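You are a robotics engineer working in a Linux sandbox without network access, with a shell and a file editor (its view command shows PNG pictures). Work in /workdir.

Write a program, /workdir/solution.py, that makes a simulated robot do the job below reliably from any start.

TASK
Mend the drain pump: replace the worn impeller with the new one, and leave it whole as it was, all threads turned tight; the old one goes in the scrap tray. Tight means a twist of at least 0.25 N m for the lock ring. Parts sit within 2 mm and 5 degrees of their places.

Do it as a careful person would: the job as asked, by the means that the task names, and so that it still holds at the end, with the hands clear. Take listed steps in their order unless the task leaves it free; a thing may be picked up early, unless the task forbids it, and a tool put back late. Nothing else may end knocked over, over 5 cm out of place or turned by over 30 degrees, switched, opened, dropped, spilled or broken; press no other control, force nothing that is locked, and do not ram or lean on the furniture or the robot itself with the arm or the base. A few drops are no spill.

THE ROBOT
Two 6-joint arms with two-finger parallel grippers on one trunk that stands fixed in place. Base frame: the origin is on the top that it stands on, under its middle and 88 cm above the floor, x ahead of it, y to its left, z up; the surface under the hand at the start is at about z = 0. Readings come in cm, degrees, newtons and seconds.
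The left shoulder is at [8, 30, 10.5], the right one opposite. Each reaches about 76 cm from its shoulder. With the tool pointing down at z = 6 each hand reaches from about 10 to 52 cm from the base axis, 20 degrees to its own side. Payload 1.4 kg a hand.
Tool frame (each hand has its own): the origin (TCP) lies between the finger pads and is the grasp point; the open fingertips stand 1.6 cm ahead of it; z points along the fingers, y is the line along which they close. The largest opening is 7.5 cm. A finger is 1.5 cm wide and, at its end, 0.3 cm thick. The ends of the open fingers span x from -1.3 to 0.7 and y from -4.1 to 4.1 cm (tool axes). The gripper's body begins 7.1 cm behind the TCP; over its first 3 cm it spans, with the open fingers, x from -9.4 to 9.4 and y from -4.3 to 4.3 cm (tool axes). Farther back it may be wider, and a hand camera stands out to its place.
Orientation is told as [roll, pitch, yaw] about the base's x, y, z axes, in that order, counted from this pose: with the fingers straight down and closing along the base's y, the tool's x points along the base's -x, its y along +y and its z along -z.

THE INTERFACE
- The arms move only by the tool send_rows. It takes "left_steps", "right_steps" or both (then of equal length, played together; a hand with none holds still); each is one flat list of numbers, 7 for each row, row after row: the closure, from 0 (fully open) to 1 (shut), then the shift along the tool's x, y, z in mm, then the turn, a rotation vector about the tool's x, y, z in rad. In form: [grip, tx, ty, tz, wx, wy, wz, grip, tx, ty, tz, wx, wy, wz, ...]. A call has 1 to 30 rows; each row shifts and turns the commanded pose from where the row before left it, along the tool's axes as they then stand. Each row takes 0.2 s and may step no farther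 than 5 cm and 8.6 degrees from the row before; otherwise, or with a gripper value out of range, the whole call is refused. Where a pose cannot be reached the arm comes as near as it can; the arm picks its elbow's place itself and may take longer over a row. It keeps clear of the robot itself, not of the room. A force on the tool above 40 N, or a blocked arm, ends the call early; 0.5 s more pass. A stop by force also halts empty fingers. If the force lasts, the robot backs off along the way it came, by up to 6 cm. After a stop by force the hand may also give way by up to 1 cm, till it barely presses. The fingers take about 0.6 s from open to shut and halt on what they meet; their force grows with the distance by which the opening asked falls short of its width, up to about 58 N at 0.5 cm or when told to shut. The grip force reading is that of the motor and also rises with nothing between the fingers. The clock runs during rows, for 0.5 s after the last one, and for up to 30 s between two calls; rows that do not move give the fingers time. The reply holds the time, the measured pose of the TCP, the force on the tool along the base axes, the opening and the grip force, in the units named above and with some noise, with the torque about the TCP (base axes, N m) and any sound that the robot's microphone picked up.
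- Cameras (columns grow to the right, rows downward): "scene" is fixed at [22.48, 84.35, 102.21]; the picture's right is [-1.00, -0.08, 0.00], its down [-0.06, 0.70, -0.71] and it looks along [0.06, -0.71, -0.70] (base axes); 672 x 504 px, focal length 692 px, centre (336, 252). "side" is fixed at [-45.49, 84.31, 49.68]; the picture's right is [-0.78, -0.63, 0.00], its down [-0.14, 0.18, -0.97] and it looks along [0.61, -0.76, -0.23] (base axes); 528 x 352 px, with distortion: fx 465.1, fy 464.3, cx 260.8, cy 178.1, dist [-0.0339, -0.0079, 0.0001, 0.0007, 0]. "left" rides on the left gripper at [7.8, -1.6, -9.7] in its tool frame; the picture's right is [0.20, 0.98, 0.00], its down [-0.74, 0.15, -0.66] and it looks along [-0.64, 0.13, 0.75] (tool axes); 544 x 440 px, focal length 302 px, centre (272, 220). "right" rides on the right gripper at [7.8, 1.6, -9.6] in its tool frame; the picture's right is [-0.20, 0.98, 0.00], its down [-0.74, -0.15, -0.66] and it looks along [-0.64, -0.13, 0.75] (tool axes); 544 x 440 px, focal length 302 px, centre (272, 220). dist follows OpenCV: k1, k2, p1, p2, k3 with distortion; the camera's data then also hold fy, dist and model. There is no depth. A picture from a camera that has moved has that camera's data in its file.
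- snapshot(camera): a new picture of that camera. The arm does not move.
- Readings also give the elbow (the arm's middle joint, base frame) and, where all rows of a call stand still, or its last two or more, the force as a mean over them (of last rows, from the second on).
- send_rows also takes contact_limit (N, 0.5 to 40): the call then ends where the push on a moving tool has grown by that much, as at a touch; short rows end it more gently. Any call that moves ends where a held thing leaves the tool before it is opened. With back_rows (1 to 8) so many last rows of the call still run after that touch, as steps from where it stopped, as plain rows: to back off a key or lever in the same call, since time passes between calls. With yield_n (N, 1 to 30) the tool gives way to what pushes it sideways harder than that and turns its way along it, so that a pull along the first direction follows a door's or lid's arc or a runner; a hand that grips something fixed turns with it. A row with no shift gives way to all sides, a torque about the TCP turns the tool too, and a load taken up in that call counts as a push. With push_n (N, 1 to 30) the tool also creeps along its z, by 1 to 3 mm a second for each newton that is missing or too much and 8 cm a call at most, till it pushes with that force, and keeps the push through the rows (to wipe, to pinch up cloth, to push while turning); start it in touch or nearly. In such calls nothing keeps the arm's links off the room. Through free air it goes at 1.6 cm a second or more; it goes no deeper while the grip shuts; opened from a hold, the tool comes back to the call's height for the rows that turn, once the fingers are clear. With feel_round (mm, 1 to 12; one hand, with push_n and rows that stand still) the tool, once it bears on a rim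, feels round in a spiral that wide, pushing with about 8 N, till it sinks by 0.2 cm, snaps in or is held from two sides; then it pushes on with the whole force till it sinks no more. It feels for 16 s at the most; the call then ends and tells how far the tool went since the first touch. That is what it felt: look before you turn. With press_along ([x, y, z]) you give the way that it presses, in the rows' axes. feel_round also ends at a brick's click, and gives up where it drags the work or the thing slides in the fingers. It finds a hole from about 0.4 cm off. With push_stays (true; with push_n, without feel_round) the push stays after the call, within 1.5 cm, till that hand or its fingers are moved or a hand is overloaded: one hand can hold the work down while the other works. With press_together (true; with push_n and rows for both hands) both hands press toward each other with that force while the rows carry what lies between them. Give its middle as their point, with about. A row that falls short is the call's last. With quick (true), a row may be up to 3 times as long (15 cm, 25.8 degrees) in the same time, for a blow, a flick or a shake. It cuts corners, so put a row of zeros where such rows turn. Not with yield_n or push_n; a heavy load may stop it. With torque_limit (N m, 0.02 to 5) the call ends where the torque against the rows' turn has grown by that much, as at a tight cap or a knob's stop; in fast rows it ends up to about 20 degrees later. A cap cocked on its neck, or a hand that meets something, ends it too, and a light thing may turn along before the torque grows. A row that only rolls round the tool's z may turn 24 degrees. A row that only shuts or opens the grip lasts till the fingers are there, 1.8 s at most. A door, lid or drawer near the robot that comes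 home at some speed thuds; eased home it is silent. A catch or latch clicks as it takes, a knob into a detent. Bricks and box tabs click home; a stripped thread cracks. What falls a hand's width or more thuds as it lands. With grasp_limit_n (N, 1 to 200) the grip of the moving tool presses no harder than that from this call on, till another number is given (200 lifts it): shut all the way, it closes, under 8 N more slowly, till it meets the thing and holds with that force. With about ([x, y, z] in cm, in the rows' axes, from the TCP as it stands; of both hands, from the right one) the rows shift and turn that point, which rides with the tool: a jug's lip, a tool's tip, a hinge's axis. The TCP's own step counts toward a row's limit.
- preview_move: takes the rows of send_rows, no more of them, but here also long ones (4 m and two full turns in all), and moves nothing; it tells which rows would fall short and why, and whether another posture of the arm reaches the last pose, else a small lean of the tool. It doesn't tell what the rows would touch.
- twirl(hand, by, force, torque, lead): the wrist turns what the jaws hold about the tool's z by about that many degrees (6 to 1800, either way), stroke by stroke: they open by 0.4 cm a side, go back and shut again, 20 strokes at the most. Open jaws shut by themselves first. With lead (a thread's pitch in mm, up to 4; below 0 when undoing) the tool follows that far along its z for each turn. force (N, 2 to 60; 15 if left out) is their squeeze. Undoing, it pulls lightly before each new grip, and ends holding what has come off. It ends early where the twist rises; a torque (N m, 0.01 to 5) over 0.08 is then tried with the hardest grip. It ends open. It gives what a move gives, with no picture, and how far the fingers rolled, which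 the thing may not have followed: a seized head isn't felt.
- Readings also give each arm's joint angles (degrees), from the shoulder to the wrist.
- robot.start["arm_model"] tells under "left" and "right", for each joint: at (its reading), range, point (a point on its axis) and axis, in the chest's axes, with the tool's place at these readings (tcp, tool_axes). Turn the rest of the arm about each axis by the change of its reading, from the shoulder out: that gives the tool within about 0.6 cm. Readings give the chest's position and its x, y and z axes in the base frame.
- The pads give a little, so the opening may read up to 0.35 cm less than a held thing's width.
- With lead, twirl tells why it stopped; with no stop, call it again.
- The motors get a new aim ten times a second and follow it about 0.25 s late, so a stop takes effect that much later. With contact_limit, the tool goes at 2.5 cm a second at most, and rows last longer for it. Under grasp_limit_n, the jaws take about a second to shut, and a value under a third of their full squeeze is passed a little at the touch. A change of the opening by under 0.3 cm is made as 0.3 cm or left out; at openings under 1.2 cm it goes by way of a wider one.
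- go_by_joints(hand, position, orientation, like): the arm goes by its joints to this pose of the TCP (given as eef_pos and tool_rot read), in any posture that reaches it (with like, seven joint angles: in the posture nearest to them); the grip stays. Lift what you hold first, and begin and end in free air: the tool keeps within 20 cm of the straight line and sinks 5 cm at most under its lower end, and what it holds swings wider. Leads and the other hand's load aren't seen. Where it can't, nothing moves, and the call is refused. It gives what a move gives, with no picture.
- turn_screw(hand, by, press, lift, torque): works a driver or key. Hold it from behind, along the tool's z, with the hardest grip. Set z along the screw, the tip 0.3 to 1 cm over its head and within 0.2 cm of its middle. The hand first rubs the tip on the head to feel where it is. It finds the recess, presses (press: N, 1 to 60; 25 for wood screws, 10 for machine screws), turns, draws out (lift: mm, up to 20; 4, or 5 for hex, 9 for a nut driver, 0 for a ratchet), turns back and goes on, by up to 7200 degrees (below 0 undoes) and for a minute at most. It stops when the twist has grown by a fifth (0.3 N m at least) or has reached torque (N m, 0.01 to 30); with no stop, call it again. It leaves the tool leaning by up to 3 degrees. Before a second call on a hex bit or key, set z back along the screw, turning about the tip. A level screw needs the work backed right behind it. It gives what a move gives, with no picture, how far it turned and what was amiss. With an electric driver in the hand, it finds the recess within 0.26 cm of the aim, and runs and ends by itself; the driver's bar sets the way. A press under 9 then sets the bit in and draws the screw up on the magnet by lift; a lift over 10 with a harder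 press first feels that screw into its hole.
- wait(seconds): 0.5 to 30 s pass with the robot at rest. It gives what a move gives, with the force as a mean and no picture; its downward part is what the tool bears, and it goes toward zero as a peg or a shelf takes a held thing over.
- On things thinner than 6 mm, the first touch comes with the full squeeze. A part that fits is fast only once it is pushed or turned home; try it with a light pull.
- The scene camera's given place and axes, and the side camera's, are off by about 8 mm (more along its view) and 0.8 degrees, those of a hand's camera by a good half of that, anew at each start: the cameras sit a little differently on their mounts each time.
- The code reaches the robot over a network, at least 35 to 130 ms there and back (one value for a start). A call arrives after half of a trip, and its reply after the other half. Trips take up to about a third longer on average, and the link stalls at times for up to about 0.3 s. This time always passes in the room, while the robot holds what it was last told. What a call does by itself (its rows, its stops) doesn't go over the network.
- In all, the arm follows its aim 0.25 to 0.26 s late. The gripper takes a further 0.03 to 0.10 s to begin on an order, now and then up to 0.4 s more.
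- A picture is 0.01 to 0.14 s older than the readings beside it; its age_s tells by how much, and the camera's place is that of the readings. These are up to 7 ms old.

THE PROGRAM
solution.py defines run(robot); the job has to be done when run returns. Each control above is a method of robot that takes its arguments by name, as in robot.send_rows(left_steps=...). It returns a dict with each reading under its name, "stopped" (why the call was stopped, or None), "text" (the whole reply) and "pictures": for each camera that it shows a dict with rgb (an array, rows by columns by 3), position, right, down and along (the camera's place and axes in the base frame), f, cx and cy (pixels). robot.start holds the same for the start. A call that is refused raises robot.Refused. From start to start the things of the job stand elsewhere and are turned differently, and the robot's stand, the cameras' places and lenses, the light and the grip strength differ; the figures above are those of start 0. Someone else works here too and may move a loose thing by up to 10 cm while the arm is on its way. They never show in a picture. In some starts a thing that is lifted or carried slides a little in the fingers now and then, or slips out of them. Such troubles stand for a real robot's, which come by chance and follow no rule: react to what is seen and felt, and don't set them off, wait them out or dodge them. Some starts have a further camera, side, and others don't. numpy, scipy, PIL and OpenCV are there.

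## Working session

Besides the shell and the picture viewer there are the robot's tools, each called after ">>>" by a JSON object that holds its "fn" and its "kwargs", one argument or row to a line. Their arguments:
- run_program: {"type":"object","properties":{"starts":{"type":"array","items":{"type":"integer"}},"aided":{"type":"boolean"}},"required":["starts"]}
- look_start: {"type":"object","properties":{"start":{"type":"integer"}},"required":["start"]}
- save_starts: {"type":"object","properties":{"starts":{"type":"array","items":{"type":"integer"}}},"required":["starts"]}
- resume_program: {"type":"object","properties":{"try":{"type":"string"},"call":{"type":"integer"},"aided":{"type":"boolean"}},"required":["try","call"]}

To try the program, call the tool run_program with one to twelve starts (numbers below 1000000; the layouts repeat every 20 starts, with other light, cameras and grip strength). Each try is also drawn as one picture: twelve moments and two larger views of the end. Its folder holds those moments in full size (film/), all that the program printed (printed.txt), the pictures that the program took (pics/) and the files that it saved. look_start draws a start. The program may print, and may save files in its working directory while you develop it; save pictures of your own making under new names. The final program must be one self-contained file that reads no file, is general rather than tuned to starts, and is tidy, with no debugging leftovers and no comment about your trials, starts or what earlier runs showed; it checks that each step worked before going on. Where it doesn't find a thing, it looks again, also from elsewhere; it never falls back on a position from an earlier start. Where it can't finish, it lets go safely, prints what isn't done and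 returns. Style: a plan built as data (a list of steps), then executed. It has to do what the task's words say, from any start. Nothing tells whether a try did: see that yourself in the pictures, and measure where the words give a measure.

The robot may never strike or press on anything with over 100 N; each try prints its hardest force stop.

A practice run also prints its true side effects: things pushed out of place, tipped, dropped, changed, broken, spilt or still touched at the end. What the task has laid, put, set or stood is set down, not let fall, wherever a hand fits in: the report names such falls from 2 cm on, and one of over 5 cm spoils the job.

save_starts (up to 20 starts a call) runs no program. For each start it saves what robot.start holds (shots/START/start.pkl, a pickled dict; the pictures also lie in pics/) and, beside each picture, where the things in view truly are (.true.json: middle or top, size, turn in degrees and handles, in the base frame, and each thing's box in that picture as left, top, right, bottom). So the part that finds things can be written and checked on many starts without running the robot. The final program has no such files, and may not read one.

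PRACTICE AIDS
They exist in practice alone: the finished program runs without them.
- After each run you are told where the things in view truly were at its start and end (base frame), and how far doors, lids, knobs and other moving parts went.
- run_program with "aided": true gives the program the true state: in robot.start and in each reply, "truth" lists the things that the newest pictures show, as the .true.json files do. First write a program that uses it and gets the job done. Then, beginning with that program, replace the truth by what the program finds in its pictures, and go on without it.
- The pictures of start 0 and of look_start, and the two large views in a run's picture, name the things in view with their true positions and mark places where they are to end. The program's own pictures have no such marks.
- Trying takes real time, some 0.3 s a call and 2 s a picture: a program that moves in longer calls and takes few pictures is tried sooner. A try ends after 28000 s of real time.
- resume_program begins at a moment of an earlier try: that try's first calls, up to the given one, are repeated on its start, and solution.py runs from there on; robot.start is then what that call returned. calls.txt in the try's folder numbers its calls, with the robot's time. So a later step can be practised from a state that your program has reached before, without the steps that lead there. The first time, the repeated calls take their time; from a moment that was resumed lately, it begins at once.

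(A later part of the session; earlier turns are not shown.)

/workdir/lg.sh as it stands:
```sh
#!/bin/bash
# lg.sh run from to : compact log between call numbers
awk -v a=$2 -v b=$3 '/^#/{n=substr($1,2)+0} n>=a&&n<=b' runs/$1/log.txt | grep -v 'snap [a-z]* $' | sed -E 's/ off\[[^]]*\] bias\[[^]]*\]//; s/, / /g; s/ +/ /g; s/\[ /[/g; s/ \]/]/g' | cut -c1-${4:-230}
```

```bash
cd /workdir && ./lg.sh 029_start20 160 200 260 | grep -v -E 'File|\^|snap (left|right)$'
```

```text
#160 t258 r set_down/bring/go n8 p[39.16 -30.0 5.81] F[-0.4 0.5 1.5] T[-0.03 0.03 -0.01] g1.21/28.5 W[39.1 -30.1 3.7]y-125t1 
#161 t260 r set_down/bring/go n5 p[39.09 -30.29 5.46] F[0.2 0.4 1.5] T[0.07 0.06 0.01] g1.21/27.8 W[39.0 -30.1 3.3]y-125t1 
#162 t262 r set_down/bring/go n5 p[39.1 -30.05 5.17] F[0.4 0.2 6.0] T[0.02 0.12 0.0] g1.21/29.0 W[39.0 -30.1 3.1]y-125t1 
#163 t263 r set_down/bring/go n5 p[39.1 -30.26 5.16] F[1.0 -0.3 8.5] T[0.09 0.18 -0.05] g1.21/28.0 
#164 t264 r set_down/let_go/relax n1 p[39.12 -30.13 5.29] F[1.4 0.3 2.7] T[0.01 0.09 -0.01] g1.21/29.2 
#165 t266 r grip n3 p[39.14 -30.12 5.29] F[0.6 -0.6 -0.7] T[0.02 0.05 0.01] g2.3/0.1 W[39.1 -30.1 3.1]y-125t0 
#166 t267 r set_down/let_go/go n5 p[39.22 -30.05 8.82] F[0.2 -0.1 -1.7] T[0.04 -0.03 0.03] g2.3/0.0 
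 sight_loose worn impeller [39.19 -27.79 1.35] ax[0.2 0.4] sup53 sh0.75
== 9 fit the new impeller 350s [0.16 -0.4 0.09 -0.21 -0.01 0.25 0.35 0.96 1. 0.79 0.77 0.59]
#168 t270 r withdraw/travel/go n13 p[25.67 -30.43 20.92] F[1.0 2.1 1.6] T[-0.03 -0.08 -0.03] g2.3/0.2 
#169 t274 l pick_up/travel/go n12 p[31.22 13.59 8.24] F[0.8 0.1 1.4] T[0.0 0.03 -0.04] g3.89/0.0 
 sight_loose new impeller [30.75 14.47 1.6] ax[0.7 -3.2] sup54 sh0.71
#171 t276 l pick_up/close_on/go n5 p[31.05 12.93 6.07] F[0.3 0.4 2.0] T[0.0 0.01 -0.05] g3.89/0.0 
 sight_loose new impeller [30.62 14.3 1.82] ax[0.4 -3.] sup63 sh0.75
#173 t277 l pick_up/close_on/go n4 p[30.87 12.73 5.07] F[0.5 0.9 0.9] T[0.0 0.06 -0.08] g3.89/0.1 
 sight_loose new impeller [30.67 14.25 1.81] ax[0.7 -3.1] sup64 sh0.72
#175 t278 l pick_up/close_on/go n3 p[30.84 12.77 4.38] F[-0.2 -0.2 0.9] T[0.03 0.06 0.03] g3.89/0.1 
 sight_loose new impeller [30.71 14.17 1.76] ax[0.4 -2.4] sup61 sh0.66
#177 t280 l pick_up/close_on/go n3 p[31.13 12.54 4.56] F[-2.4 2.5 -0.6] T[0.01 -0.01 -0.07] g3.89/0.1 
 sight_loose new impeller [30.73 14.18 1.78] ax[0.6 -3.4] sup75 sh0.81
#179 t281 l pick_up/close_on/go n3 p[31.02 12.66 4.46] F[1.6 -2.0 0.6] T[0.03 -0.03 0.07] g3.89/0.1 
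 sight_loose new impeller [30.75 14.23 1.76] ax[0.6 -2.7] sup64 sh0.69
#181 t282 l pick_up/close_on/relax n1 p[31.07 12.74 4.46] F[-1.6 1.0 -0.4] T[0.0 0.03 0.0] g3.89/0.0 
#182 t284 l grip n3 p[31.1 12.69 4.5] F[-1.8 0.1 -0.3] T[-0.02 -0.01 -0.01] g1.21/23.2 N[31.5 12.6 2.8]y-76t3 
#183 t285 l pick_up/bring/go n2 p[31.31 12.61 5.35] F[-0.4 -1.9 -1.3] T[-0.05 -0.05 0.06] g1.21/23.2 N[31.7 12.6 3.6]y-76t4 
#184 t290 l lower_onto_pump/travel/go n20 p[32.04 -9.74 16.14] F[1.5 -1.9 2.4] T[0.02 -0.03 0.04] g1.21/23.4 N[32.3 -10.0 14.0]y-130t2 
#185 snap left N[32.3 -9.9 13.8]y-130t2
 sight_pump sup139 sh0.92 tcp[0.22 0.26 15.78]
 sight_load sup52 sh0.84 grasp[0.79 -0.02 3.3] pitch-15.6 at[0.26 -0.02 12.4] ax[-0.2 2.6]
!! a pose is out of the left arm's reach
!! a pose is out of the left arm's reach
!! a pose is out of the left arm's reach
Traceback (most recent call last):
core.Trouble: a pose is out of the left arm's reach
```

```bash
cd /workdir && for s in 22 24 25 26 27 28 30 32 34 37; do echo "== $s"; grep -E 'wind_tight' runs/029_start$s/log.txt | sed -E 's/.*T\[([^]]*)\] g([^ ]*)(.*)/\1 \2 \3/' | awk '{printf "%s | ", $0} END{print ""}' | sed -E 's/-?[0-9.]+, -?[0-9.]+, (-?[0-9.]+) /\1 /g' | cut -c1-900; done
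```

```text
== 22
-0.07 7.49/0.0    | 0.04 7.49/0.0    | -0.06 7.49/0.1    | 0.67 5.79/51.1    | 0.84 5.79/50.5  R[32.0, -5.0, 11.0]y-63t0  | 0.75 5.79/50.4  T[31.9, -5.0, 11.6]y-92t0 C[31.9, -5.0, 13.0]y-121t0 R[32.0, -5.0, 11.0]y-64t0  | 0.56 5.78/49.7    | 0.57 5.73/47.8  R[32.0, -5.0, 11.0]y-65t0  | 0.8 5.73/47.1  C[31.9, -5.0, 13.0]y-122t0  | 0.98 5.71/46.9    | -0.06 5.71/46.3    | 
== 24
-0.02 7.49/0.0    | 0.04 7.49/0.0    | -0.05 7.49/0.0    | 0.39 5.72/51.9  T[32.0, -5.0, 11.6]y-104t0 C[31.9, -5.0, 13.0]y-138t0 R[32.0, -5.0, 11.0]y-51t0  | 0.57 5.72/52.1  R[32.0, -5.0, 11.0]y-53t0  | 0.8 5.72/52.2  R[32.0, -5.0, 11.0]y-54t0  | 0.84 5.72/52.5  C[31.9, -5.0, 13.0]y-139t0 R[32.0, -5.0, 11.0]y-56t0  | 0.99 5.72/52.2  T[32.0, -5.0, 11.6]y-105t0 R[32.0, -5.0, 11.0]y-57t0  | 0.02 5.72/51.6  C[31.9, -5.0, 13.0]y-140t0 R[32.0, -5.0, 11.0]y-58t0  | 
== 25
0.01 7.5/0.0    | 0.04 7.5/0.0    | -0.01 7.5/0.1    | 0.05 5.75/50.7  R[32.0, -5.0, 11.6]y-52t0  | 0.07 5.75/50.8  R[32.0, -5.0, 11.6]y-54t0  | 0.08 5.75/50.9  R[32.0, -5.0, 11.6]y-58t0  | 0.04 5.75/50.5  R[32.0, -5.0, 11.6]y-59t0  | 0.08 5.75/50.9  R[32.0, -5.0, 11.6]y-63t0  | 0.07 5.75/50.9  R[32.0, -5.0, 11.6]y-65t0  | 0.07 5.75/51.0  R[32.0, -5.0, 11.6]y-67t0  | 0.09 5.75/50.7  R[32.0, -5.0, 11.6]y-70t0  | 0.07 5.75/50.7  R[32.0, -5.0, 11.6]y-73t0  | 0.05 5.75/51.0  R[32.0, -5.0, 11.6]y-75t0  | 0.05 5.75/50.7  R[32.0, -5.0, 11.6]y-78t0  | 0.07 5.75/50.9  R[32.0, -5.0, 11.6]y-80t0  | 0.06 5.75/50.7  R[32.0, -5.0, 11.6]y-83t0  | 0.08 5.75/50.7  R[32.0, -5.0, 11.6]y-86t0  | 0.06 5.75/50.6  R[32.0, -5.0, 11.6]y-88t0  | 0.03 5.75/50.0  R[32.0, -5.0, 11.6]y-90t0  | 0.07 5.75/50.3  R[32.0, -5.0, 11.6]y-93t0  | 0.07 5.75/50.6  R[32.0, -5.0, 11.5]y-95t0  | 0.11 5.75/51.0  R[32.0, -5.0, 11.5]
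== 26
-0.04 7.48/0.1    | -0.03 7.48/0.1    | -0.02 7.48/0.0    | 0.52 5.79/58.6  T[32.0, -10.0, 11.6]y-93t0 R[32.0, -10.0, 11.0]y-42t0  | 0.66 5.79/58.3  C[32.1, -9.9, 13.0]y-70t0 N[32.0, -9.9, 10.3]y18t0 R[32.0, -9.9, 11.0]y-44t0 P[32.0, -9.9, 5.9]y-91t0  | 0.87 5.79/57.8  T[32.0, -9.9, 11.6]y-93t0 R[32.0, -9.9, 11.0]y-45t0  | 0.07 5.79/57.6  T[32.0, -9.9, 11.6]y-94t0 C[32.1, -9.9, 13.0]y-71t0 R[32.0, -9.9, 11.0]y-46t0  | 
== 27
-0.04 7.49/0.1    | 0.03 7.49/0.1    | -0.04 7.49/0.1    | 0.73 5.81/51.1  C[32.0, -5.0, 13.0]y-90t0  | 0.9 5.81/51.1  T[32.0, -4.9, 11.6]y-125t0 C[32.0, -4.9, 13.0]y-91t0 N[32.0, -4.9, 10.3]y-31t0 R[32.0, -4.9, 11.0]y-63t0 P[32.0, -4.9, 5.9]y-91t0  | -0.11 5.81/51.1  R[32.0, -4.9, 11.0]y-64t0  | 
== 28
-0.05 7.48/0.1    | 0.03 7.48/0.0    | -0.04 7.48/0.0    | 0.7 5.77/55.1    | 0.83 5.77/54.6  T[26.9, -4.9, 11.6]y-91t0 C[27.0, -5.0, 13.0]y-91t0 N[27.0, -5.0, 10.3]y146t0 R[27.0, -5.0, 11.0]y-60t0 P[27.0, -5.0, 5.9]y-91t0  | 0.95 5.75/55.5  C[27.0, -5.0, 13.0]y-92t0 R[27.0, -5.0, 11.0]y-61t0  | 0.04 5.75/54.8    | 
== 30
-0.02 7.49/0.0    | 0.06 7.49/0.0    | -0.03 7.49/0.1    | 0.39 5.77/50.8  R[32.0, -5.0, 11.0]y-61t0  | 0.4 5.77/50.8  R[32.0, -5.0, 11.0]y-63t0  | 0.61 5.77/51.2  C[31.9, -5.1, 13.0]y-109t0 R[32.0, -5.0, 11.0]y-65t0  | 0.72 5.77/50.7  T[31.9, -5.0, 11.6]y-98t0 R[32.0, -5.0, 11.0]y-66t0  | 0.72 5.77/50.4  C[31.9, -5.1, 13.0]y-110t0 R[32.0, -5.0, 11.0]y-67t0  | 0.63 5.74/48.9    | 0.78 5.71/47.9  R[32.0, -5.0, 11.0]y-68t0  | 1.03 5.71/48.2  T[31.9, -5.0, 11.6]y-99t0 C[31.9, -5.0, 13.0]y-111t0 R[32.0, -5.0, 11.0]y-69t0 P[32.0, -5.0, 5.9]y-91t0  | 0.04 5.71/48.2    | 
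== 32
-0.03 7.48/0.0    | 0.01 7.48/0.1    | -0.05 7.48/0.1    | 0.33 5.74/51.6  C[32.0, -5.0, 13.0]y-99t0 R[32.0, -5.0, 11.0]y-76t0  | 0.33 5.74/52.4  C[32.0, -5.0, 13.0]y-100t0 R[32.0, -5.0, 11.0]y-78t0  | 0.3 5.74/51.9  T[32.0, -5.0, 11.6]y-87t0 C[32.0, -5.0, 13.0]y-101t0 R[32.0, -5.0, 11.0]y-80t0  | 0.3 5.74/52.1  T[31.9, -5.0, 11.6]y-87t0 C[32.0, -4.9, 13.0]y-102t0 N[31.9, -5.0, 10.3]y-127t0 R[31.9, -5.0, 11.0]y-83t0 P[31.9, -5.0, 5.9]y-90t0  | 0.42 5.74/52.1  T[31.9, -5.0, 11.6]y-88t0 C[32.0, -4.9, 13.0]y-103t0 R[31.9, -5.0, 11.0]y-84t0  | 0.5 5.74/52.5  T[31.9, -5.0, 11.6]y-89t0 C[32.0, -4.9, 13.0]y-104t0 R[31.9, -5.0, 11.0]y-86t0  | 0.56 5.74/52.2  C[32.0, -4.9, 13.0]y-106t0 R[31.9, -5.0, 11.0]y-89t0  | 0.63 5.74/52.0  T[31.9, -5.0, 11.6]y-90t0 C[32.0, -4.9, 13.0]y-108t0 N[31.9, -5.0, 10.3]y-128t0 R[31.9, -5.0, 11.0]y-91t0  | 0.75 5.73/51.9  T[31.9, -5.0, 11.6]y-91t0 C[32.0, -4.9, 13.0
== 34
-0.04 7.47/0.2    | -0.01 7.47/0.1    | -0.02 7.47/0.0    | 0.53 5.73/50.8  C[32.1, -4.9, 13.0]y-91t0 R[32.0, -5.0, 11.0]y-54t0  | 0.63 5.73/51.0  T[32.0, -4.9, 11.6]y-96t0 C[32.1, -4.9, 13.0]y-92t0 N[32.0, -4.9, 10.3]y112t0 R[32.0, -4.9, 11.0]y-55t0 P[32.0, -4.9, 5.9]y-91t0  | 0.78 5.73/51.0  R[32.0, -4.9, 11.0]y-57t0  | 0.91 5.73/51.2  C[32.1, -4.9, 13.0]y-93t0 R[32.0, -4.9, 11.0]y-58t0  | 0.07 5.73/50.7    | 
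== 37
-0.06 7.49/0.2    | 0.02 7.49/0.1    | -0.02 7.49/0.2    | 0.53 5.74/57.4  C[32.0, -5.0, 13.0]y-89t0 W[39.0, -25.4, 3.1]y-125t0  | 0.72 5.74/56.5  R[32.0, -5.0, 11.0]y-60t0 W[39.0, -25.3, 3.1]y-125t0  | 0.74 5.74/55.4  T[32.0, -5.0, 11.6]y-92t0 C[32.0, -5.0, 13.0]y-90t0 R[32.0, -5.0, 11.0]y-61t0  | 0.91 5.74/56.1  C[32.0, -4.9, 13.0]y-90t0 N[32.0, -4.9, 10.3]y-163t0 R[32.0, -4.9, 11.0]y-62t0 P[32.0, -4.9, 5.9]y-91t0  | 0.11 5.74/56.2  C[32.0, -4.9, 13.0]y-91t0  | 
```

```bash
cd /workdir && grep -n '^==' runs/029_start25/log.txt | cut -c1-60; awk '/^== 13/{f=1} f' runs/029_start25/log.txt | grep -v -E 'snap right $|sight_pump' | sed -E 's/, / /g' | cut -c1-220 | head -90
```

```text
1:== 0 find the pump 0s [ 0.   -0.15  0.   -0.15  0.    0.  
4:== 1 find the scrap tray 9s [ 0.18  0.22  0.18 -0.36  0.16
8:== 2 measure the left hand against the pump 14s [ 0.18 -0.
13:== 3 find the new impeller 22s [ 0.2  -0.02 -0.02 -0.2   
17:== 4 undo the lock ring 26s [ 0.2  -0.02 -0.02 -0.2   0.1
102:== 5 set the lock ring aside 209s [ 0.08  0.19 -0.23  0.
133:== 6 set the inlet cover aside 247s [ 0.09 -0.06 -0.23 -
168:== 7 set the coin trap aside 283s [ 0.04  0.   -0.26 -0.
198:== 8 put the worn impeller in the scrap tray 311s [-0.02
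233:== 9 fit the new impeller 346s [-0.04 -0.09 -0.3  -0.1  
280:== 10 fit the coin trap 394s [-0.03  0.03 -0.22 -0.13  0
325:== 11 fit the inlet cover 427s [-0.03 -0.13 -0.27  0.04 
376:== 12 put the lock ring on 469s [ 0.01  0.04 -0.32  0.18
417:== 13 turn the lock ring tight 510s [ 0.03 -0.34 -0.13 -
550:== 14 clear the hands 882s [ 0.    0.54 -0.82  0.31  0.0
== 13 turn the lock ring tight 510s [ 0.03 -0.34 -0.13 -0.06 -0.   -0.08  0.33  1.12  1.01  0.91  0.64  0.59]
#275 t411 r round_ring/travel/go n6 p[32.28 -4.91 19.18] F[-2.1 -1.9 -2.0] T[0.03 -0.04 -0.05] g7.45/0.1  
#277 t413 r tighten_ring/round_ring/go n6 p[32.29 -4.96 15.18] F[-0.2 0.3 1.2] T[-0.05 0.02 -0.04] g7.45/0.1  
#279 t414 r tighten_ring/round_ring/go n4 p[32.28 -4.88 12.88] F[-3.7 -2.9 -1.0] T[0.03 -0.05 0.02] g7.45/0.0  
#281 t420 r tighten_ring/swing/go n23 p[32.26 -4.66 12.99] F[1.3 3.1 0.8] T[-0.05 0.0 -0.06] g7.45/0.1  
       sight_seated [-0.01 -0.   10.54] ax[-0.4  0.6]
#283 t421 r tighten_ring/grip_ring/go n3 p[32.3 -4.36 13.21] F[-1.5 -2.5 -1.6] T[0.01 -0.02 -0.05] g7.45/0.1  
#284 t422 r tighten_ring/grip_ring/relax n1 p[32.35 -4.38 13.25] F[-0.2 -0.5 0.2] T[0.03 0.03 -0.01] g7.45/0.1  
#285 t424 r grip n3 p[32.32 -4.46 13.24] F[-1.3 -0.4 0.3] T[-0.01 -0.04 -0.03] g5.8/43.5  
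#286 t425 r tighten_ring/swing/go n24 p[32.33 -4.43 13.21] F[-1.1 0.2 1.6] T[0.69 -0.7 -0.08] g5.8/42.6 R[32.0 -5.0 11.6]y-48t0 stopped in row 4 : the torque grew by the amount asked; RESET
#287 t426 r tighten_ring/open_round_ring/relax n1 p[32.32 -4.42 13.21] F[-1.9 -0.5 0.1] T[0.59 -0.69 -0.09] g5.8/43.1  
#288 t427 r grip n3 p[32.36 -4.37 13.18] F[1.6 1.0 1.5] T[-0.02 0.04 -0.01] g7.5/0.1  
#289 t429 r wind_tight/swing/go n7 p[32.21 -4.24 12.91] F[-2.8 -3.7 -1.9] T[0.03 -0.06 0.01] g7.5/0.0  
#291 t431 r wind_tight/grip_ring/go n3 p[32.5 -4.5 12.94] F[-1.3 -1.8 -0.6] T[-0.01 0.05 0.04] g7.5/0.0  
#292 t431 r wind_tight/grip_ring/relax n1 p[32.48 -4.46 12.96] F[0.4 0.2 0.4] T[0.02 0.01 -0.01] g7.5/0.1  
#293 t433 r grip n3 p[32.4 -4.48 12.97] F[-2.0 -0.7 0.7] T[0.0 -0.1 -0.04] g5.75/50.5  
#294 t435 r tighten_ring/wind_tight/go n6 p[32.43 -4.59 12.93] F[-1.4 -1.7 -0.1] T[-0.12 0.25 0.05] g5.75/50.7 R[32.0 -5.0 11.6]y-52t0 
#295 t436 r tighten_ring/wind_tight/go n5 p[32.43 -4.6 12.92] F[-1.6 -0.7 0.6] T[-0.19 0.37 0.07] g5.75/50.8 R[32.0 -5.0 11.6]y-54t0 
#296 t438 r tighten_ring/wind_tight/go n5 p[32.42 -4.62 12.91] F[-4.4 -2.9 0.1] T[0.09 -0.08 0.08] g5.75/50.9 R[32.0 -5.0 11.6]y-58t0 
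#297 t440 r tighten_ring/wind_tight/go n5 p[32.43 -4.62 12.91] F[-2.4 -1.6 -0.4] T[-0.12 0.26 0.04] g5.75/50.5 R[32.0 -5.0 11.6]y-59t0 
#298 t441 r tighten_ring/wind_tight/go n5 p[32.43 -4.64 12.9] F[-3.4 -3.6 0.4] T[0.14 -0.14 0.08] g5.75/50.9 R[32.0 -5.0 11.6]y-63t0 
#299 t443 r tighten_ring/wind_tight/go n5 p[32.46 -4.6 12.89] F[-1.6 -2.2 -0.1] T[-0.08 0.23 0.07] g5.75/50.9 R[32.0 -5.0 11.6]y-65t0 
#300 t444 r tighten_ring/wind_tight/go n5 p[32.45 -4.63 12.88] F[-2.3 -2.1 0.2] T[0.01 0.08 0.07] g5.75/51.0 R[32.0 -5.0 11.6]y-67t0 
#301 t446 r tighten_ring/wind_tight/go n5 p[32.47 -4.63 12.87] F[-1.4 -2.1 -0.1] T[-0.16 0.27 0.09] g5.75/50.7 R[32.0 -5.0 11.6]y-70t0 
#302 t448 r tighten_ring/wind_tight/go n5 p[32.46 -4.66 12.86] F[-4.0 -2.9 0.4] T[0.08 -0.06 0.07] g5.75/50.7 R[32.0 -5.0 11.6]y-73t0 
#303 t449 r tighten_ring/wind_tight/go n5 p[32.46 -4.67 12.85] F[-2.8 -1.9 0.4] T[-0.04 0.27 0.05] g5.75/51.0 R[32.0 -5.0 11.6]y-75t0 
#304 t451 r tighten_ring/wind_tight/go n5 p[32.47 -4.68 12.84] F[-4.3 -3.7 -0.5] T[0.15 -0.16 0.05] g5.75/50.7 R[32.0 -5.0 11.6]y-78t0 
#305 t452 r tighten_ring/wind_tight/go n5 p[32.46 -4.67 12.83] F[-2.9 -2.5 0.1] T[-0.02 0.08 0.07] g5.75/50.9 R[32.0 -5.0 11.6]y-80t0 
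#306 t454 r tighten_ring/wind_tight/go n5 p[32.42 -4.67 12.82] F[-2.3 -1.2 -0.1] T[-0.1 0.12 0.06] g5.75/50.7 R[32.0 -5.0 11.6]y-83t0 
#307 t456 r tighten_ring/wind_tight/go n5 p[32.44 -4.71 12.82] F[-4.8 -3.8 0.0] T[0.14 -0.05 0.08] g5.75/50.7 R[32.0 -5.0 11.6]y-86t0 
#308 t457 r tighten_ring/wind_tight/go n5 p[32.43 -4.67 12.8] F[-3.2 -3.4 0.2] T[0.04 0.02 0.06] g5.75/50.6 R[32.0 -5.0 11.6]y-88t0 
#309 t459 r tighten_ring/wind_tight/go n5 p[32.46 -4.71 12.8] F[-1.9 -1.1 0.6] T[-0.02 0.19 0.03] g5.75/50.0 R[32.0 -5.0 11.6]y-90t0 
#310 t460 r tighten_ring/wind_tight/go n5 p[32.42 -4.7 12.78] F[-3.4 -3.0 -0.5] T[-0.03 0.17 0.07] g5.75/50.3 R[32.0 -5.0 11.6]y-93t0 
#311 t462 r tighten_ring/wind_tight/go n5 p[32.48 -4.73 12.78] F[-4.1 -3.5 -0.3] T[0.15 -0.07 0.07] g5.75/50.6 R[32.0 -5.0 11.5]y-95t0 
#312 t464 r tighten_ring/wind_tight/go n5 p[32.47 -4.74 12.77] F[-3.8 -3.2 0.0] T[0.07 -0.03 0.11] g5.75/51.0 R[32.0 -5.0 11.5]y-98t0 
#313 t465 r tighten_ring/wind_tight/go n5 p[32.49 -4.76 12.77] F[-3.4 -3.4 0.2] T[0.04 -0.02 0.09] g5.75/50.4 R[32.0 -5.0 11.5]y-100t0 
#314 t467 r tighten_ring/wind_tight/go n5 p[32.47 -4.77 12.76] F[-3.6 -4.3 0.4] T[0.12 -0.11 0.11] g5.75/51.3 R[32.0 -5.0 11.5]y-103t0 
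#315 t468 r wind_tight/open_round_ring/relax n1 p[32.44 -4.68 12.77] F[-1.3 0.0 -0.1] T[0.04 -0.08 -0.08] g5.75/50.6  
#316 t469 r grip n3 p[32.47 -4.68 12.77] F[1.3 1.3 1.5] T[0.01 0.03 -0.04] g7.5/0.0  
#317 t474 r tighten_ring/swing/go n19 p[32.56 -4.67 12.77] F[2.3 2.9 1.3] T[0.01 0.02 -0.04] g7.5/0.0  
       sight_seated [-0.04  0.02 10.46] ax[-0.4  0.2]
#319 t475 r tighten_ring/grip_ring/go n3 p[32.43 -4.57 13.0] F[-2.0 -3.1 -1.2] T[0.05 -0.02 0.03] g7.5/0.1  
#320 t476 r tighten_ring/grip_ring/relax n1 p[32.58 -4.64 13.07] F[0.2 0.5 0.5] T[-0.01 -0.01 -0.03] g7.5/0.0  
#321 t477 r grip n3 p[32.58 -4.62 13.08] F[0.3 -0.2 -1.1] T[0.0 0.0 -0.07] g5.8/41.7  
#322 t483 r tighten_ring/swing/go n25 p[32.16 -5.04 12.71] F[-1.7 -1.8 0.0] T[0.25 0.09 0.09] g5.8/41.3 R[32.0 -5.0 11.5]y148t0 
#323 t484 r tighten_ring/open_round_ring/relax n1 p[32.11 -5.0 12.71] F[-1.0 -0.8 -0.4] T[0.08 0.03 -0.06] g5.8/41.6  
#324 t486 r grip n3 p[32.15 -5.03 12.73] F[-0.9 -1.1 -0.5] T[-0.02 0.04 -0.03] g7.5/0.0 R[32.0 -5.0 11.5]y149t0 
#325 t491 r tighten_ring/swing/go n24 p[32.43 -4.33 12.82] F[2.3 2.6 1.5] T[-0.04 0.03 -0.03] g7.5/0.2  
       sight_seated [-0.04  0.   10.37] ax[-0.3  0.2]
#327 t492 r tighten_ring/grip_ring/go n3 p[32.38 -4.46 12.91] F[-2.4 -3.0 -2.1] T[0.03 -0.02 0.02] g7.5/0.0  
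#328 t493 r tighten_ring/grip_ring/relax n1 p[32.47 -4.47 12.93] F[0.1 0.5 0.0] T[-0.01 0.05 -0.05] g7.5/0.0  
#329 t495 r grip n3 p[32.44 -4.52 12.93] F[-0.1 0.6 0.4] T[0.01 -0.03 -0.04] g5.8/43.0  
#330 t501 r tighten_ring/swing/go n25 p[32.25 -4.94 12.62] F[0.0 -1.2 0.1] T[0.17 0.04 0.05] g5.8/42.1 R[32.0 -5.0 11.4]y40t0 
#331 t502 r tighten_ring/open_round_ring/relax n1 p[32.22 -4.9 12.62] F[-0.1 -0.2 0.2] T[0.09 0.02 -0.07] g5.8/42.9  
#332 t504 r grip n3 p[32.23 -4.88 12.65] F[0.2 -0.4 -0.5] T[-0.04 -0.01 -0.04] g7.5/0.0  
#333 t509 r tighten_ring/swing/go n24 p[32.32 -4.34 12.79] F[1.5 3.3 0.5] T[-0.04 -0.03 -0.04] g7.5/0.1  
       sight_seated [-0.03  0.02 10.28] ax[-0.3  0.1]
#335 t510 r tighten_ring/grip_ring/go n3 p[32.32 -4.38 12.76] F[-2.6 -2.1 -1.8] T[0.03 -0.03 0.02] g7.5/0.0  
#336 t511 r tighten_ring/grip_ring/relax n1 p[32.37 -4.36 12.77] F[-0.6 1.1 0.1] T[0.04 0.02 -0.1] g7.5/0.1  
#337 t513 r grip n3 p[32.38 -4.45 12.79] F[-0.6 0.1 0.4] T[-0.02 0.05 -0.04] g5.76/45.6  
#338 t521 r tighten_ring/swing/go n25 p[32.32 -4.86 12.43] F[-2.6 -2.2 -0.6] T[0.17 0.05 0.08] g5.76/45.7 T[32.0 -4.9 11.6]y-91t0 R[32.0 -5.0 11.3]y-69t0 
#339 t522 r tighten_ring/open_round_ring/relax n1 p[32.26 -4.75 12.45] F[-0.7 -0.4 0.0] T[0.04 0.04 -0.03] g5.76/45.5  
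#340 t523 r grip n3 p[32.28 -4.74 12.45] F[0.0 -0.8 -0.1] T[0.01 0.01 -0.03] g7.46/0.2 R[32.0 -5.0 11.3]y-70t0 
#341 t529 r tighten_ring/swing/go n24 p[32.35 -4.39 12.65] F[3.2 3.0 1.3] T[-0.04 0.03 -0.03] g7.46/0.0  
       sight_seated [-0.05  0.01 10.18] ax[-0.2  0.2]
#343 t530 r tighten_ring/grip_ring/go n3 p[32.38 -4.4 12.65] F[3.3 3.3 0.8] T[-0.02 0.02 -0.01] g7.46/0.0  
#344 t531 r tighten_ring/grip_ring/relax n1 p[32.43 -4.42 12.61] F[0.3 0.4 0.1] T[0.01 -0.02 -0.04] g7.46/0.0  
#345 t533 r grip n3 p[32.44 -4.53 12.59] F[0.1 -0.2 -0.3] T[0.01 -0.05 -0.1] g5.76/42.8  
#346 t543 r tighten_ring/swing/go n25 p[32.23 -4.9 12.28] F[-0.5 -2.0 0.8] T[0.24 0.06 0.07] g5.76/43.0 T[32.0 -4.9 11.6]y-92t0 R[32.0 -5.0 11.2]y-179t0 P[32.0 -5.0 5.9]y-91t0 
#347 t544 r tighten_ring/open_round_ring/relax n1 p[32.15 -4.86 12.26] F[-2.7 -2.8 0.0] T[0.04 0.01 -0.05] g5.76/42.6  
#348 t546 r grip n3 p[32.15 -4.85 12.27] F[-2.5 -1.7 -1.0] T[0.01 -0.01 0.0] g7.46/0.0  
#349 t551 r tighten_ring/swing/go n24 p[32.32 -4.27 12.55] F[3.5 2.8 0.8] T[-0.08 0.0 -0.06] g7.46/0.1  
       sight_seated [-0.05  0.02 10.08] ax[-0.1 -0.1]
#351 t552 r tighten_ring/grip_ring/go n3 p[32.32 -4.32 12.56] F[-0.3 -0.4 -0.9] T[0.05 0.02 0.0] g7.46/0.1  
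#352 t553 r tighten_ring/grip_ring/relax n1 p[32.39 -4.36 12.56] F[1.2 1.0 0.3] T[0.01 -0.01 -0.04] g7.46/0.1  
#353 t555 r grip n3 p[32.34 -4.42 12.55] F[0.6 1.0 0.6] T[-0.05 -0.01 -0.03] g5.76/43.6  
#354 t564 r tighten_ring/swing/go n25 p[32.29 -4.81 12.23] F[1.8 0.5 0.3] T[0.33 0.14 0.06] g5.76/43.0 C[32.0 -4.9 13.0]y-91t0 R[32.0 -5.0 11.1]y72t0 W[39.1 -25.1 3.1]y-123t0 
#355 t564 r tighten_ring/open_round_ring/relax n1 p[32.24 -4.8 12.23] F[-2.1 -1.9 0.3] T[0.22 -0.01 -0.1] g5.76/42.8  
#356 t566 r grip n3 p[32.23 -4.81 12.2] F[-0.8 -1.8 -0.6] T[-0.02 0.03 -0.02] g7.46/0.1  
#357 t571 r tighten_ring/swing/go n24 p[32.29 -4.32 12.4] F[3.3 2.1 0.6] T[-0.03 -0.02 -0.03] g7.46/0.1  
       sight_seated [-0.04  0.01 10.  ] ax[-0.2  0.2]
#359 t573 r tighten_ring/grip_ring/go n3 p[32.33 -4.4 12.43] F[-1.1 -2.3 -1.8] T[0.04 0.03 -0.02] g7.46/0.0  
#360 t574 r tighten_ring/grip_ring/relax n1 p[32.42 -4.42 12.4] F[0.7 0.7 0.2] T[0.03 0.0 -0.01] g7.46/0.1  
#361 t575 r grip n3 p[32.4 -4.43 12.4] F[0.0 -0.4 -0.7] T[0.01 0.05 0.0] g5.76/46.2  
#362 t583 r tighten_ring/swing/go n25 p[32.22 -4.83 12.09] F[0.4 -2.1 0.3] T[0.38 0.06 0.13] g5.76/45.6 N[32.0 -4.9 10.3]y135t0 R[32.0 -4.9 11.0]y-37t0 P[32.0 -4.9 5.9]y-91t0 
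#363 t584 r tighten_ring/open_round_ring/relax n1 p[32.17 -4.78 12.08] F[-0.7 -1.4 0.4] T[0.22 0.06 0.02] g5.76/45.0  
#364 t585 r grip n3 p[32.17 -4.78 12.08] F[-0.3 -0.2 -0.3] T[-0.02 0.02 -0.02] g7.46/0.1  
#365 t591 r tighten_ring/swing/go n24 p[32.31 -4.38 12.49] F[2.1 3.0 1.2] T[-0.02 0.02 -0.03] g7.46/0.1  
       sight_seated [-0.04  0.    9.91] ax[-0.2  0.2]
#367 t592 r tighten_ring/grip_ring/go n3 p[32.32 -4.39 12.48] F[-0.9 -2.3 -1.5] T[0.04 0.01 -0.01] g7.46/0.1  
```

```bash
cd /workdir && ./lg.sh 029_start27 243 290 250 | grep -v -E 'File|\^|snap (left|right)$'
```

```text
 sight_loose inlet cover [23.04 -15.31 0.69] ax[-0.2 -0.1] sup144 sh0.86
#244 t362 r pick_up/close_on/go n4 p[22.26 -15.31 4.32] F[-1.2 0.8 1.1] T[-0.03 0.05 -0.01] g4.88/0.0 
 sight_loose inlet cover [22.98 -15.31 0.75] ax[0.1 -0.1] sup150 sh0.86
#246 t364 r pick_up/close_on/go n3 p[22.19 -15.23 3.81] F[0.4 -0.2 2.3] T[-0.03 0.02 -0.01] g4.88/0.2 
 sight_loose inlet cover [22.92 -15.24 0.76] ax[0.1 0.] sup150 sh0.84
#248 t365 r pick_up/close_on/relax n1 p[22.19 -15.22 3.82] F[-0.7 -0.8 -0.9] T[-0.01 0.02 0.04] g4.88/0.0 
#249 t366 r grip n3 p[22.2 -15.22 3.84] F[-1.1 -0.6 -1.7] T[0.05 -0.01 0.02] g3.07/27.4 
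#250 t367 r pick_up/bring/go n2 p[22.48 -15.05 4.88] F[0.6 -0.7 -2.7] T[0.02 -0.03 0.0] g3.07/27.7 C[22.8 -15.5 3.7]y-92t0 
#251 t371 r lower_onto_pump/travel/go n16 p[31.76 -4.64 18.09] F[-2.8 -4.0 -3.9] T[0.05 -0.02 -0.03] g3.07/27.7 C[32.2 -5.1 16.9]y-90t0 
 sight_pump sup151 sh0.81 tcp[0.26 -0.11 18.03]
 sight_load sup78 sh0.58 grasp[0.5 -0.01 2.64] pitch-9.1 at[0.23 -0.12 15.35] ax[-0.7 -0.7]
#253 t373 r lower_onto_pump/bring/go n4 p[31.61 -4.41 16.9] F[0.3 0.0 1.2] T[-0.04 0.06 -0.05] g3.07/27.6 C[32.1 -4.9 15.8]y-89t0 
 sight_pump sup149 sh0.75 tcp[0.14 0.07 16.88]
 sight_load sup80 sh0.59 grasp[0.53 -0.02 2.58] pitch-8.9 at[0.06 -0. 14.25] ax[-0.4 -0.3]
#255 t374 r lower_onto_pump/bring/go n4 p[31.69 -4.42 16.41] F[0.4 0.4 1.5] T[-0.08 0.0 -0.01] g3.07/27.7 C[32.1 -4.9 15.3]y-89t1 
 sight_pump sup151 sh0.76 tcp[0.15 0.1 16.39]
 sight_load sup82 sh0.61 grasp[0.54 -0.02 2.57] pitch-8.9 at[0.06 0.01 13.77] ax[-0.3 -0.]
#257 t376 r lower_onto_pump/bring/go n4 p[31.69 -4.46 16.2] F[1.1 1.3 0.8] T[-0.05 0.01 -0.03] g3.07/27.4 C[32.0 -4.8 15.0]y-89t1 
 sight_pump sup151 sh0.75 tcp[0.06 0.17 16.13]
 sight_load sup84 sh0.62 grasp[0.55 -0.04 2.57] pitch-9.0 at[-0.04 0.07 13.51] ax[-0. 0.]
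#259 t377 r lower_onto_pump/bring/go n4 p[31.74 -4.55 15.82] F[2.6 3.4 2.1] T[-0.06 0.02 -0.05] g3.07/27.2 C[32.0 -4.9 14.6]y-89t1 
 sight_pump sup156 sh0.76 tcp[0.08 0.09 15.71]
 sight_load sup83 sh0.61 grasp[0.55 -0.04 2.57] pitch-9.1 at[-0.03 -0.01 13.09] ax[0.2 0.3]
#261 t380 r lower_onto_pump/bring/go n12 p[31.61 -4.67 15.06] F[0.6 2.3 6.7] T[-0.13 -0.05 -0.05] g3.07/27.1 C[31.9 -5.0 13.9]y-89t1 
 sight_pump sup156 sh0.75 tcp[-0.07 -0.04 15.01]
#263 t382 r lower_onto_pump/bring/go n6 p[31.74 -4.58 17.28] F[-3.5 -1.9 -2.5] T[-0.01 -0.04 -0.02] g3.07/27.8 T[32.0 -4.9 11.6]y-124t0 C[32.0 -4.9 16.1]y-89t1 
!! the inlet cover does not go home
#264 t384 r lower_onto_pump/travel/go n6 p[31.84 -4.49 17.72] F[-3.4 -2.8 -2.5] T[0.06 -0.05 -0.07] g3.07/27.6 C[32.1 -4.8 16.6]y-89t1 
 sight_pump sup168 sh0.90 tcp[0.09 0.11 17.66]
 sight_load sup81 sh0.60 grasp[0.54 -0.05 2.57] pitch-8.8 at[0.03 0.05 15.03] ax[-0.9 -0.7]
#266 t385 r lower_onto_pump/bring/go n4 p[31.87 -4.55 16.95] F[-1.4 0.9 1.3] T[-0.07 0.02 -0.04] g3.07/28.4 C[32.2 -4.9 15.8]y-89t2 
 sight_pump sup168 sh0.87 tcp[0.15 0.03 16.89]
 sight_load sup81 sh0.60 grasp[0.55 -0.05 2.56] pitch-8.8 at[0.04 -0.07 14.28] ax[0. -0.]
#268 t387 r lower_onto_pump/bring/go n4 p[31.82 -4.45 16.26] F[2.5 2.4 1.8] T[-0.04 0.02 -0.07] g3.07/28.0 C[32.2 -4.9 15.0]y-89t2 
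 sight_pump sup174 sh0.87 tcp[0.15 0.04 16.12]
 sight_load sup81 sh0.60 grasp[0.55 -0.04 2.56] pitch-8.8 at[0.03 -0.07 13.5] ax[0.4 0.3]
#270 t388 r lower_onto_pump/bring/go n4 p[31.83 -4.37 15.8] F[3.3 2.3 1.8] T[-0.04 0.07 -0.05] g3.07/27.3 C[32.2 -4.8 14.6]y-89t2 
#271 snap right C[32.2 -4.8 14.5]y-89t2
 sight_pump sup179 sh0.87 tcp[0.22 0.09 15.6]
 sight_load sup83 sh0.61 grasp[0.54 -0.04 2.57] pitch-8.9 at[0.09 -0.02 12.98] ax[0.5 0.3]
#272 t390 r lower_onto_pump/bring/go n4 p[31.82 -4.38 15.79] F[4.0 2.6 1.7] T[0.01 0.0 -0.03] g3.07/27.6 
 sight_pump sup179 sh0.88 tcp[0.21 0.1 15.6]
 sight_load sup84 sh0.62 grasp[0.54 -0.03 2.57] pitch-8.9 at[0.08 -0.01 12.97] ax[0.5 0.2]
#274 t391 r lower_onto_pump/bring/go n4 p[31.82 -4.38 15.77] F[3.2 2.9 2.2] T[0.01 0.04 -0.02] g3.07/27.8 
 sight_pump sup183 sh0.88 tcp[0.2 0.09 15.6]
 sight_load sup83 sh0.61 grasp[0.54 -0.03 2.57] pitch-8.9 at[0.07 -0.01 12.98] ax[0.6 0.2]
#276 t394 r lower_onto_pump/bring/go n11 p[31.67 -4.41 14.24] F[2.4 4.2 4.2] T[0.02 -0.04 0.03] g3.07/27.3 C[32.1 -4.9 13.0]y-89t2 
 sight_pump sup189 sh0.91 tcp[0.07 0. 14.1]
#278 t395 r lower_onto_pump/let_go/relax n1 p[31.69 -4.44 14.22] F[-0.2 -0.9 -0.6] T[0.02 0.03 0.02] g3.07/27.7 
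#279 t396 r grip n3 p[31.7 -4.45 14.23] F[-1.4 -1.2 -2.4] T[0.01 0.01 0.03] g4.98/0.0 C[32.1 -4.9 13.0]y-89t0 
#280 t398 r lower_onto_pump/let_go/go n5 p[31.84 -4.5 18.08] F[-2.9 -2.9 -2.5] T[0.0 -0.02 -0.02] g4.98/0.2 
 sight_pump sup252 sh0.88 tcp[0.06 0.03 18.03]
 sight_seated [-0.01 0.03 11.17] ax[0.5 -0.2]
== 12 put the lock ring on 529s [-0.05 0.14 -0.27 0.11 -0.11 -0.64 0.33 0.88 1.02 0.9 0.54 0.6]
#282 t402 r pick_up/travel/go n17 p[26.45 -22.67 7.59] F[-0.3 0.3 1.1] T[-0.02 0.02 -0.06] g7.49/0.0 
 sight_loose lock ring [27.4 -22.49 0.68] ax[-0.3 0.1] sup108 sh0.90
#284 t404 r pick_up/close_on/go n5 p[26.93 -22.69 4.58] F[-0.3 -0.1 2.2] T[0.0 0.05 -0.05] g7.49/0.2 
 sight_loose lock ring [27.45 -22.48 0.66] ax[-0.1 0.3] sup122 sh0.89
#286 t405 r pick_up/close_on/go n4 p[26.84 -22.61 3.41] F[0.2 0.2 1.7] T[-0.04 0.05 -0.07] g7.49/0.0 
 sight_loose lock ring [27.42 -22.36 0.71] ax[-0. 0.4] sup122 sh0.86
#288 t406 r pick_up/close_on/go n3 p[26.79 -22.58 2.81] F[-0.7 -0.4 0.8] T[-0.02 -0.01 0.02] g7.49/0.1 
 sight_loose lock ring [27.4 -22.33 0.69] ax[0. 0.4] sup123 sh0.85
#290 t407 r pick_up/close_on/relax n1 p[26.8 -22.58 2.84] F[-0.3 -0.4 -0.6] T[-0.01 0.02 0.04] g7.49/0.1 
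```

```bash
cd /workdir && cat ck.py; ls runs/029_start31/ck*; grep -E '!!|sight_loose lock|sight_tray' runs/029_start31/log.txt | cut -c1-200; ./lg.sh 029_start31 80 100 220 | grep -v -E 'snap (left|right)$' | head -40
```

```text
import pickle,sys,numpy as np,core as c
np.set_printoptions(precision=2,suppress=True,linewidth=200)
PARTS={p.name:p for p in(c.WORN,c.NEW,c.TRAP,c.COVER,c.RING)}
def load(p):
    class Un(pickle.Unpickler):
        def persistent_load(s,k): return None if k=='robot' else PARTS[k]
    return Un(open('/workdir/runs/'+p,'rb')).load()
runs/029_start31/ck00_0.pkl
runs/029_start31/ck01_2.pkl
runs/029_start31/ck02_4.pkl
runs/029_start31/ck03_7.pkl
runs/029_start31/ck04_9.pkl
runs/029_start31/ck05_74.pkl
runs/029_start31/ck06_95.pkl
runs/029_start31/ck07_118.pkl
runs/029_start31/ck08_141.pkl
runs/029_start31/ck09_164.pkl
runs/029_start31/ck10_197.pkl
runs/029_start31/ck11_231.pkl
runs/029_start31/ck12_256.pkl
       sight_tray True [ 34.62 -23.64   0.62] ax[ 0.7 -0. ] sup111 sh0.82
       sight_tray False [ 34.62 -23.64   0.62] ax[ 0.7 -0. ] sup21 sh0.13
       sight_loose lock ring [ 21.88 -18.51   0.67] ax[-0.1  0.3] sup114 sh0.90
       sight_loose lock ring [ 21.24 -19.16   0.66] ax[-0.   0.4] sup61 sh0.73
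       sight_tray True [ 34.32 -23.42   0.56] ax[0.5 0.3] sup83 sh0.88
       sight_loose lock ring None sup0 sh0.00
       sight_tray True [ 33.23 -22.37   0.92] ax[-0.1  0.3] sup102 sh0.89
       sight_tray True [ 34.42 -23.53   0.25] ax[1.  0.1] sup110 sh0.81
       sight_loose lock ring None sup3 sh0.04
       sight_tray True [ 34.21 -23.26   0.56] ax[1.4 0.3] sup174 sh0.79
!!   the coin trap is not where it was
!!   no hand gets at the lock ring
!!   no hand gets at the lock ring
!!   no hand gets at the lock ring
 sight_pump sup230 sh0.73 tcp[-0.09 -0.35 12.97]
#81 t156 r lift_off/close_on/go n3 p[26.72 -3.8 12.96] F[1.8 2.6 1.5] T[-0.05 -0.01 0.06] g7.48/0.2 
 sight_pump sup232 sh0.72 tcp[-0.04 -0.24 12.53]
#83 t156 r lift_off/close_on/relax n1 p[26.8 -3.83 12.93] F[0.5 0.9 1.1] T[-0.06 -0.02 -0.01] g7.48/0.0 
#84 t158 r grip n3 p[26.74 -3.76 12.91] F[2.5 1.9 1.1] T[-0.05 0.04 0.03] g5.8/31.4 
#85 t161 r lift_off/bring/go n12 p[26.81 -3.77 18.72] F[-2.0 -2.7 -2.4] T[0.03 -0.03 0.04] g5.8/31.8 C[27.1 -4.9 13.0]y-90t0 R[27.0 -5.0 17.5]y-36t0 
 sight_load sup73 sh0.69 grasp[0.17 0.04 1.93] pitch-10.8 at[0.11 -0.04 16.35] ax[0.2 0.7]
#87 t165 r carry_over/travel/go n16 p[21.44 -19.38 7.82] F[-0.4 0.4 2.1] T[-0.06 0.05 -0.03] g5.8/30.9 R[21.3 -20.2 6.6]y-21t1 
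 sight_load sup88 sh0.84 grasp[0.16 0.02 1.92] pitch-10.8 at[-5.54 -15.23 5.45] ax[0.4 0.2]
 sight_loose new impeller None sup0 sh0.00
 sight_tray False [34.62 -23.64 0.62] ax[0.7 -0.] sup21 sh0.13
#89 t168 r set_down/bring/go n8 p[21.33 -19.31 3.65] F[-0.5 -1.1 0.8] T[0.03 0.04 0.07] g5.8/31.9 R[21.3 -20.2 2.5]y-21t1 
#90 t169 r set_down/bring/go n5 p[21.29 -19.41 3.15] F[-0.4 1.7 5.5] T[-0.17 0.0 -0.04] g5.8/31.4 R[21.2 -20.3 1.9]y-21t1 
#91 t171 r set_down/bring/go n5 p[21.27 -19.36 3.11] F[-1.5 0.3 8.3] T[-0.17 -0.05 0.01] g5.8/31.4 R[21.3 -20.2 1.9]y-21t1 
#92 t172 r set_down/let_go/relax n1 p[21.32 -19.37 3.15] F[-0.1 0.4 -0.3] T[-0.02 -0.05 0.01] g5.8/31.4 R[21.3 -20.2 1.9]y-21t0 
#93 t173 r grip n3 p[21.29 -19.33 3.18] F[1.4 0.4 -0.2] T[0.0 0.02 0.0] g7.5/0.1 
#94 t174 r set_down/let_go/go n5 p[21.27 -19.42 6.76] F[0.3 -0.5 -2.0] T[0.03 -0.03 0.01] g7.5/0.1 
 sight_loose lock ring [21.88 -18.51 0.67] ax[-0.1 0.3] sup114 sh0.90
== 6 set the inlet cover aside 261s [-0.03 -0.16 -0.05 -0.37 0.03 0.1 0.32 0.81 0.89 0.82 0.62 0.71]
#96 t180 r lift_off/travel/go n16 p[26.76 -3.8 18.53] F[0.9 0.5 0.7] T[-0.01 0.06 0.0] g5.14/0.1 
 sight_pump sup250 sh0.86 tcp[-0.22 -0.31 18.21]
#98 t181 r lift_off/close_on/go n5 p[26.93 -3.62 16.47] F[0.4 -0.4 0.3] T[-0.03 0.03 0.03] g5.14/0.1 
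 sight_pump sup281 sh0.87 tcp[0.01 -0.07 16.14]
#100 t183 r lift_off/close_on/go n4 p[26.93 -3.55 14.91] F[1.8 2.2 1.1] T[-0.04 0.05 -0.03] g5.14/0.0 
```

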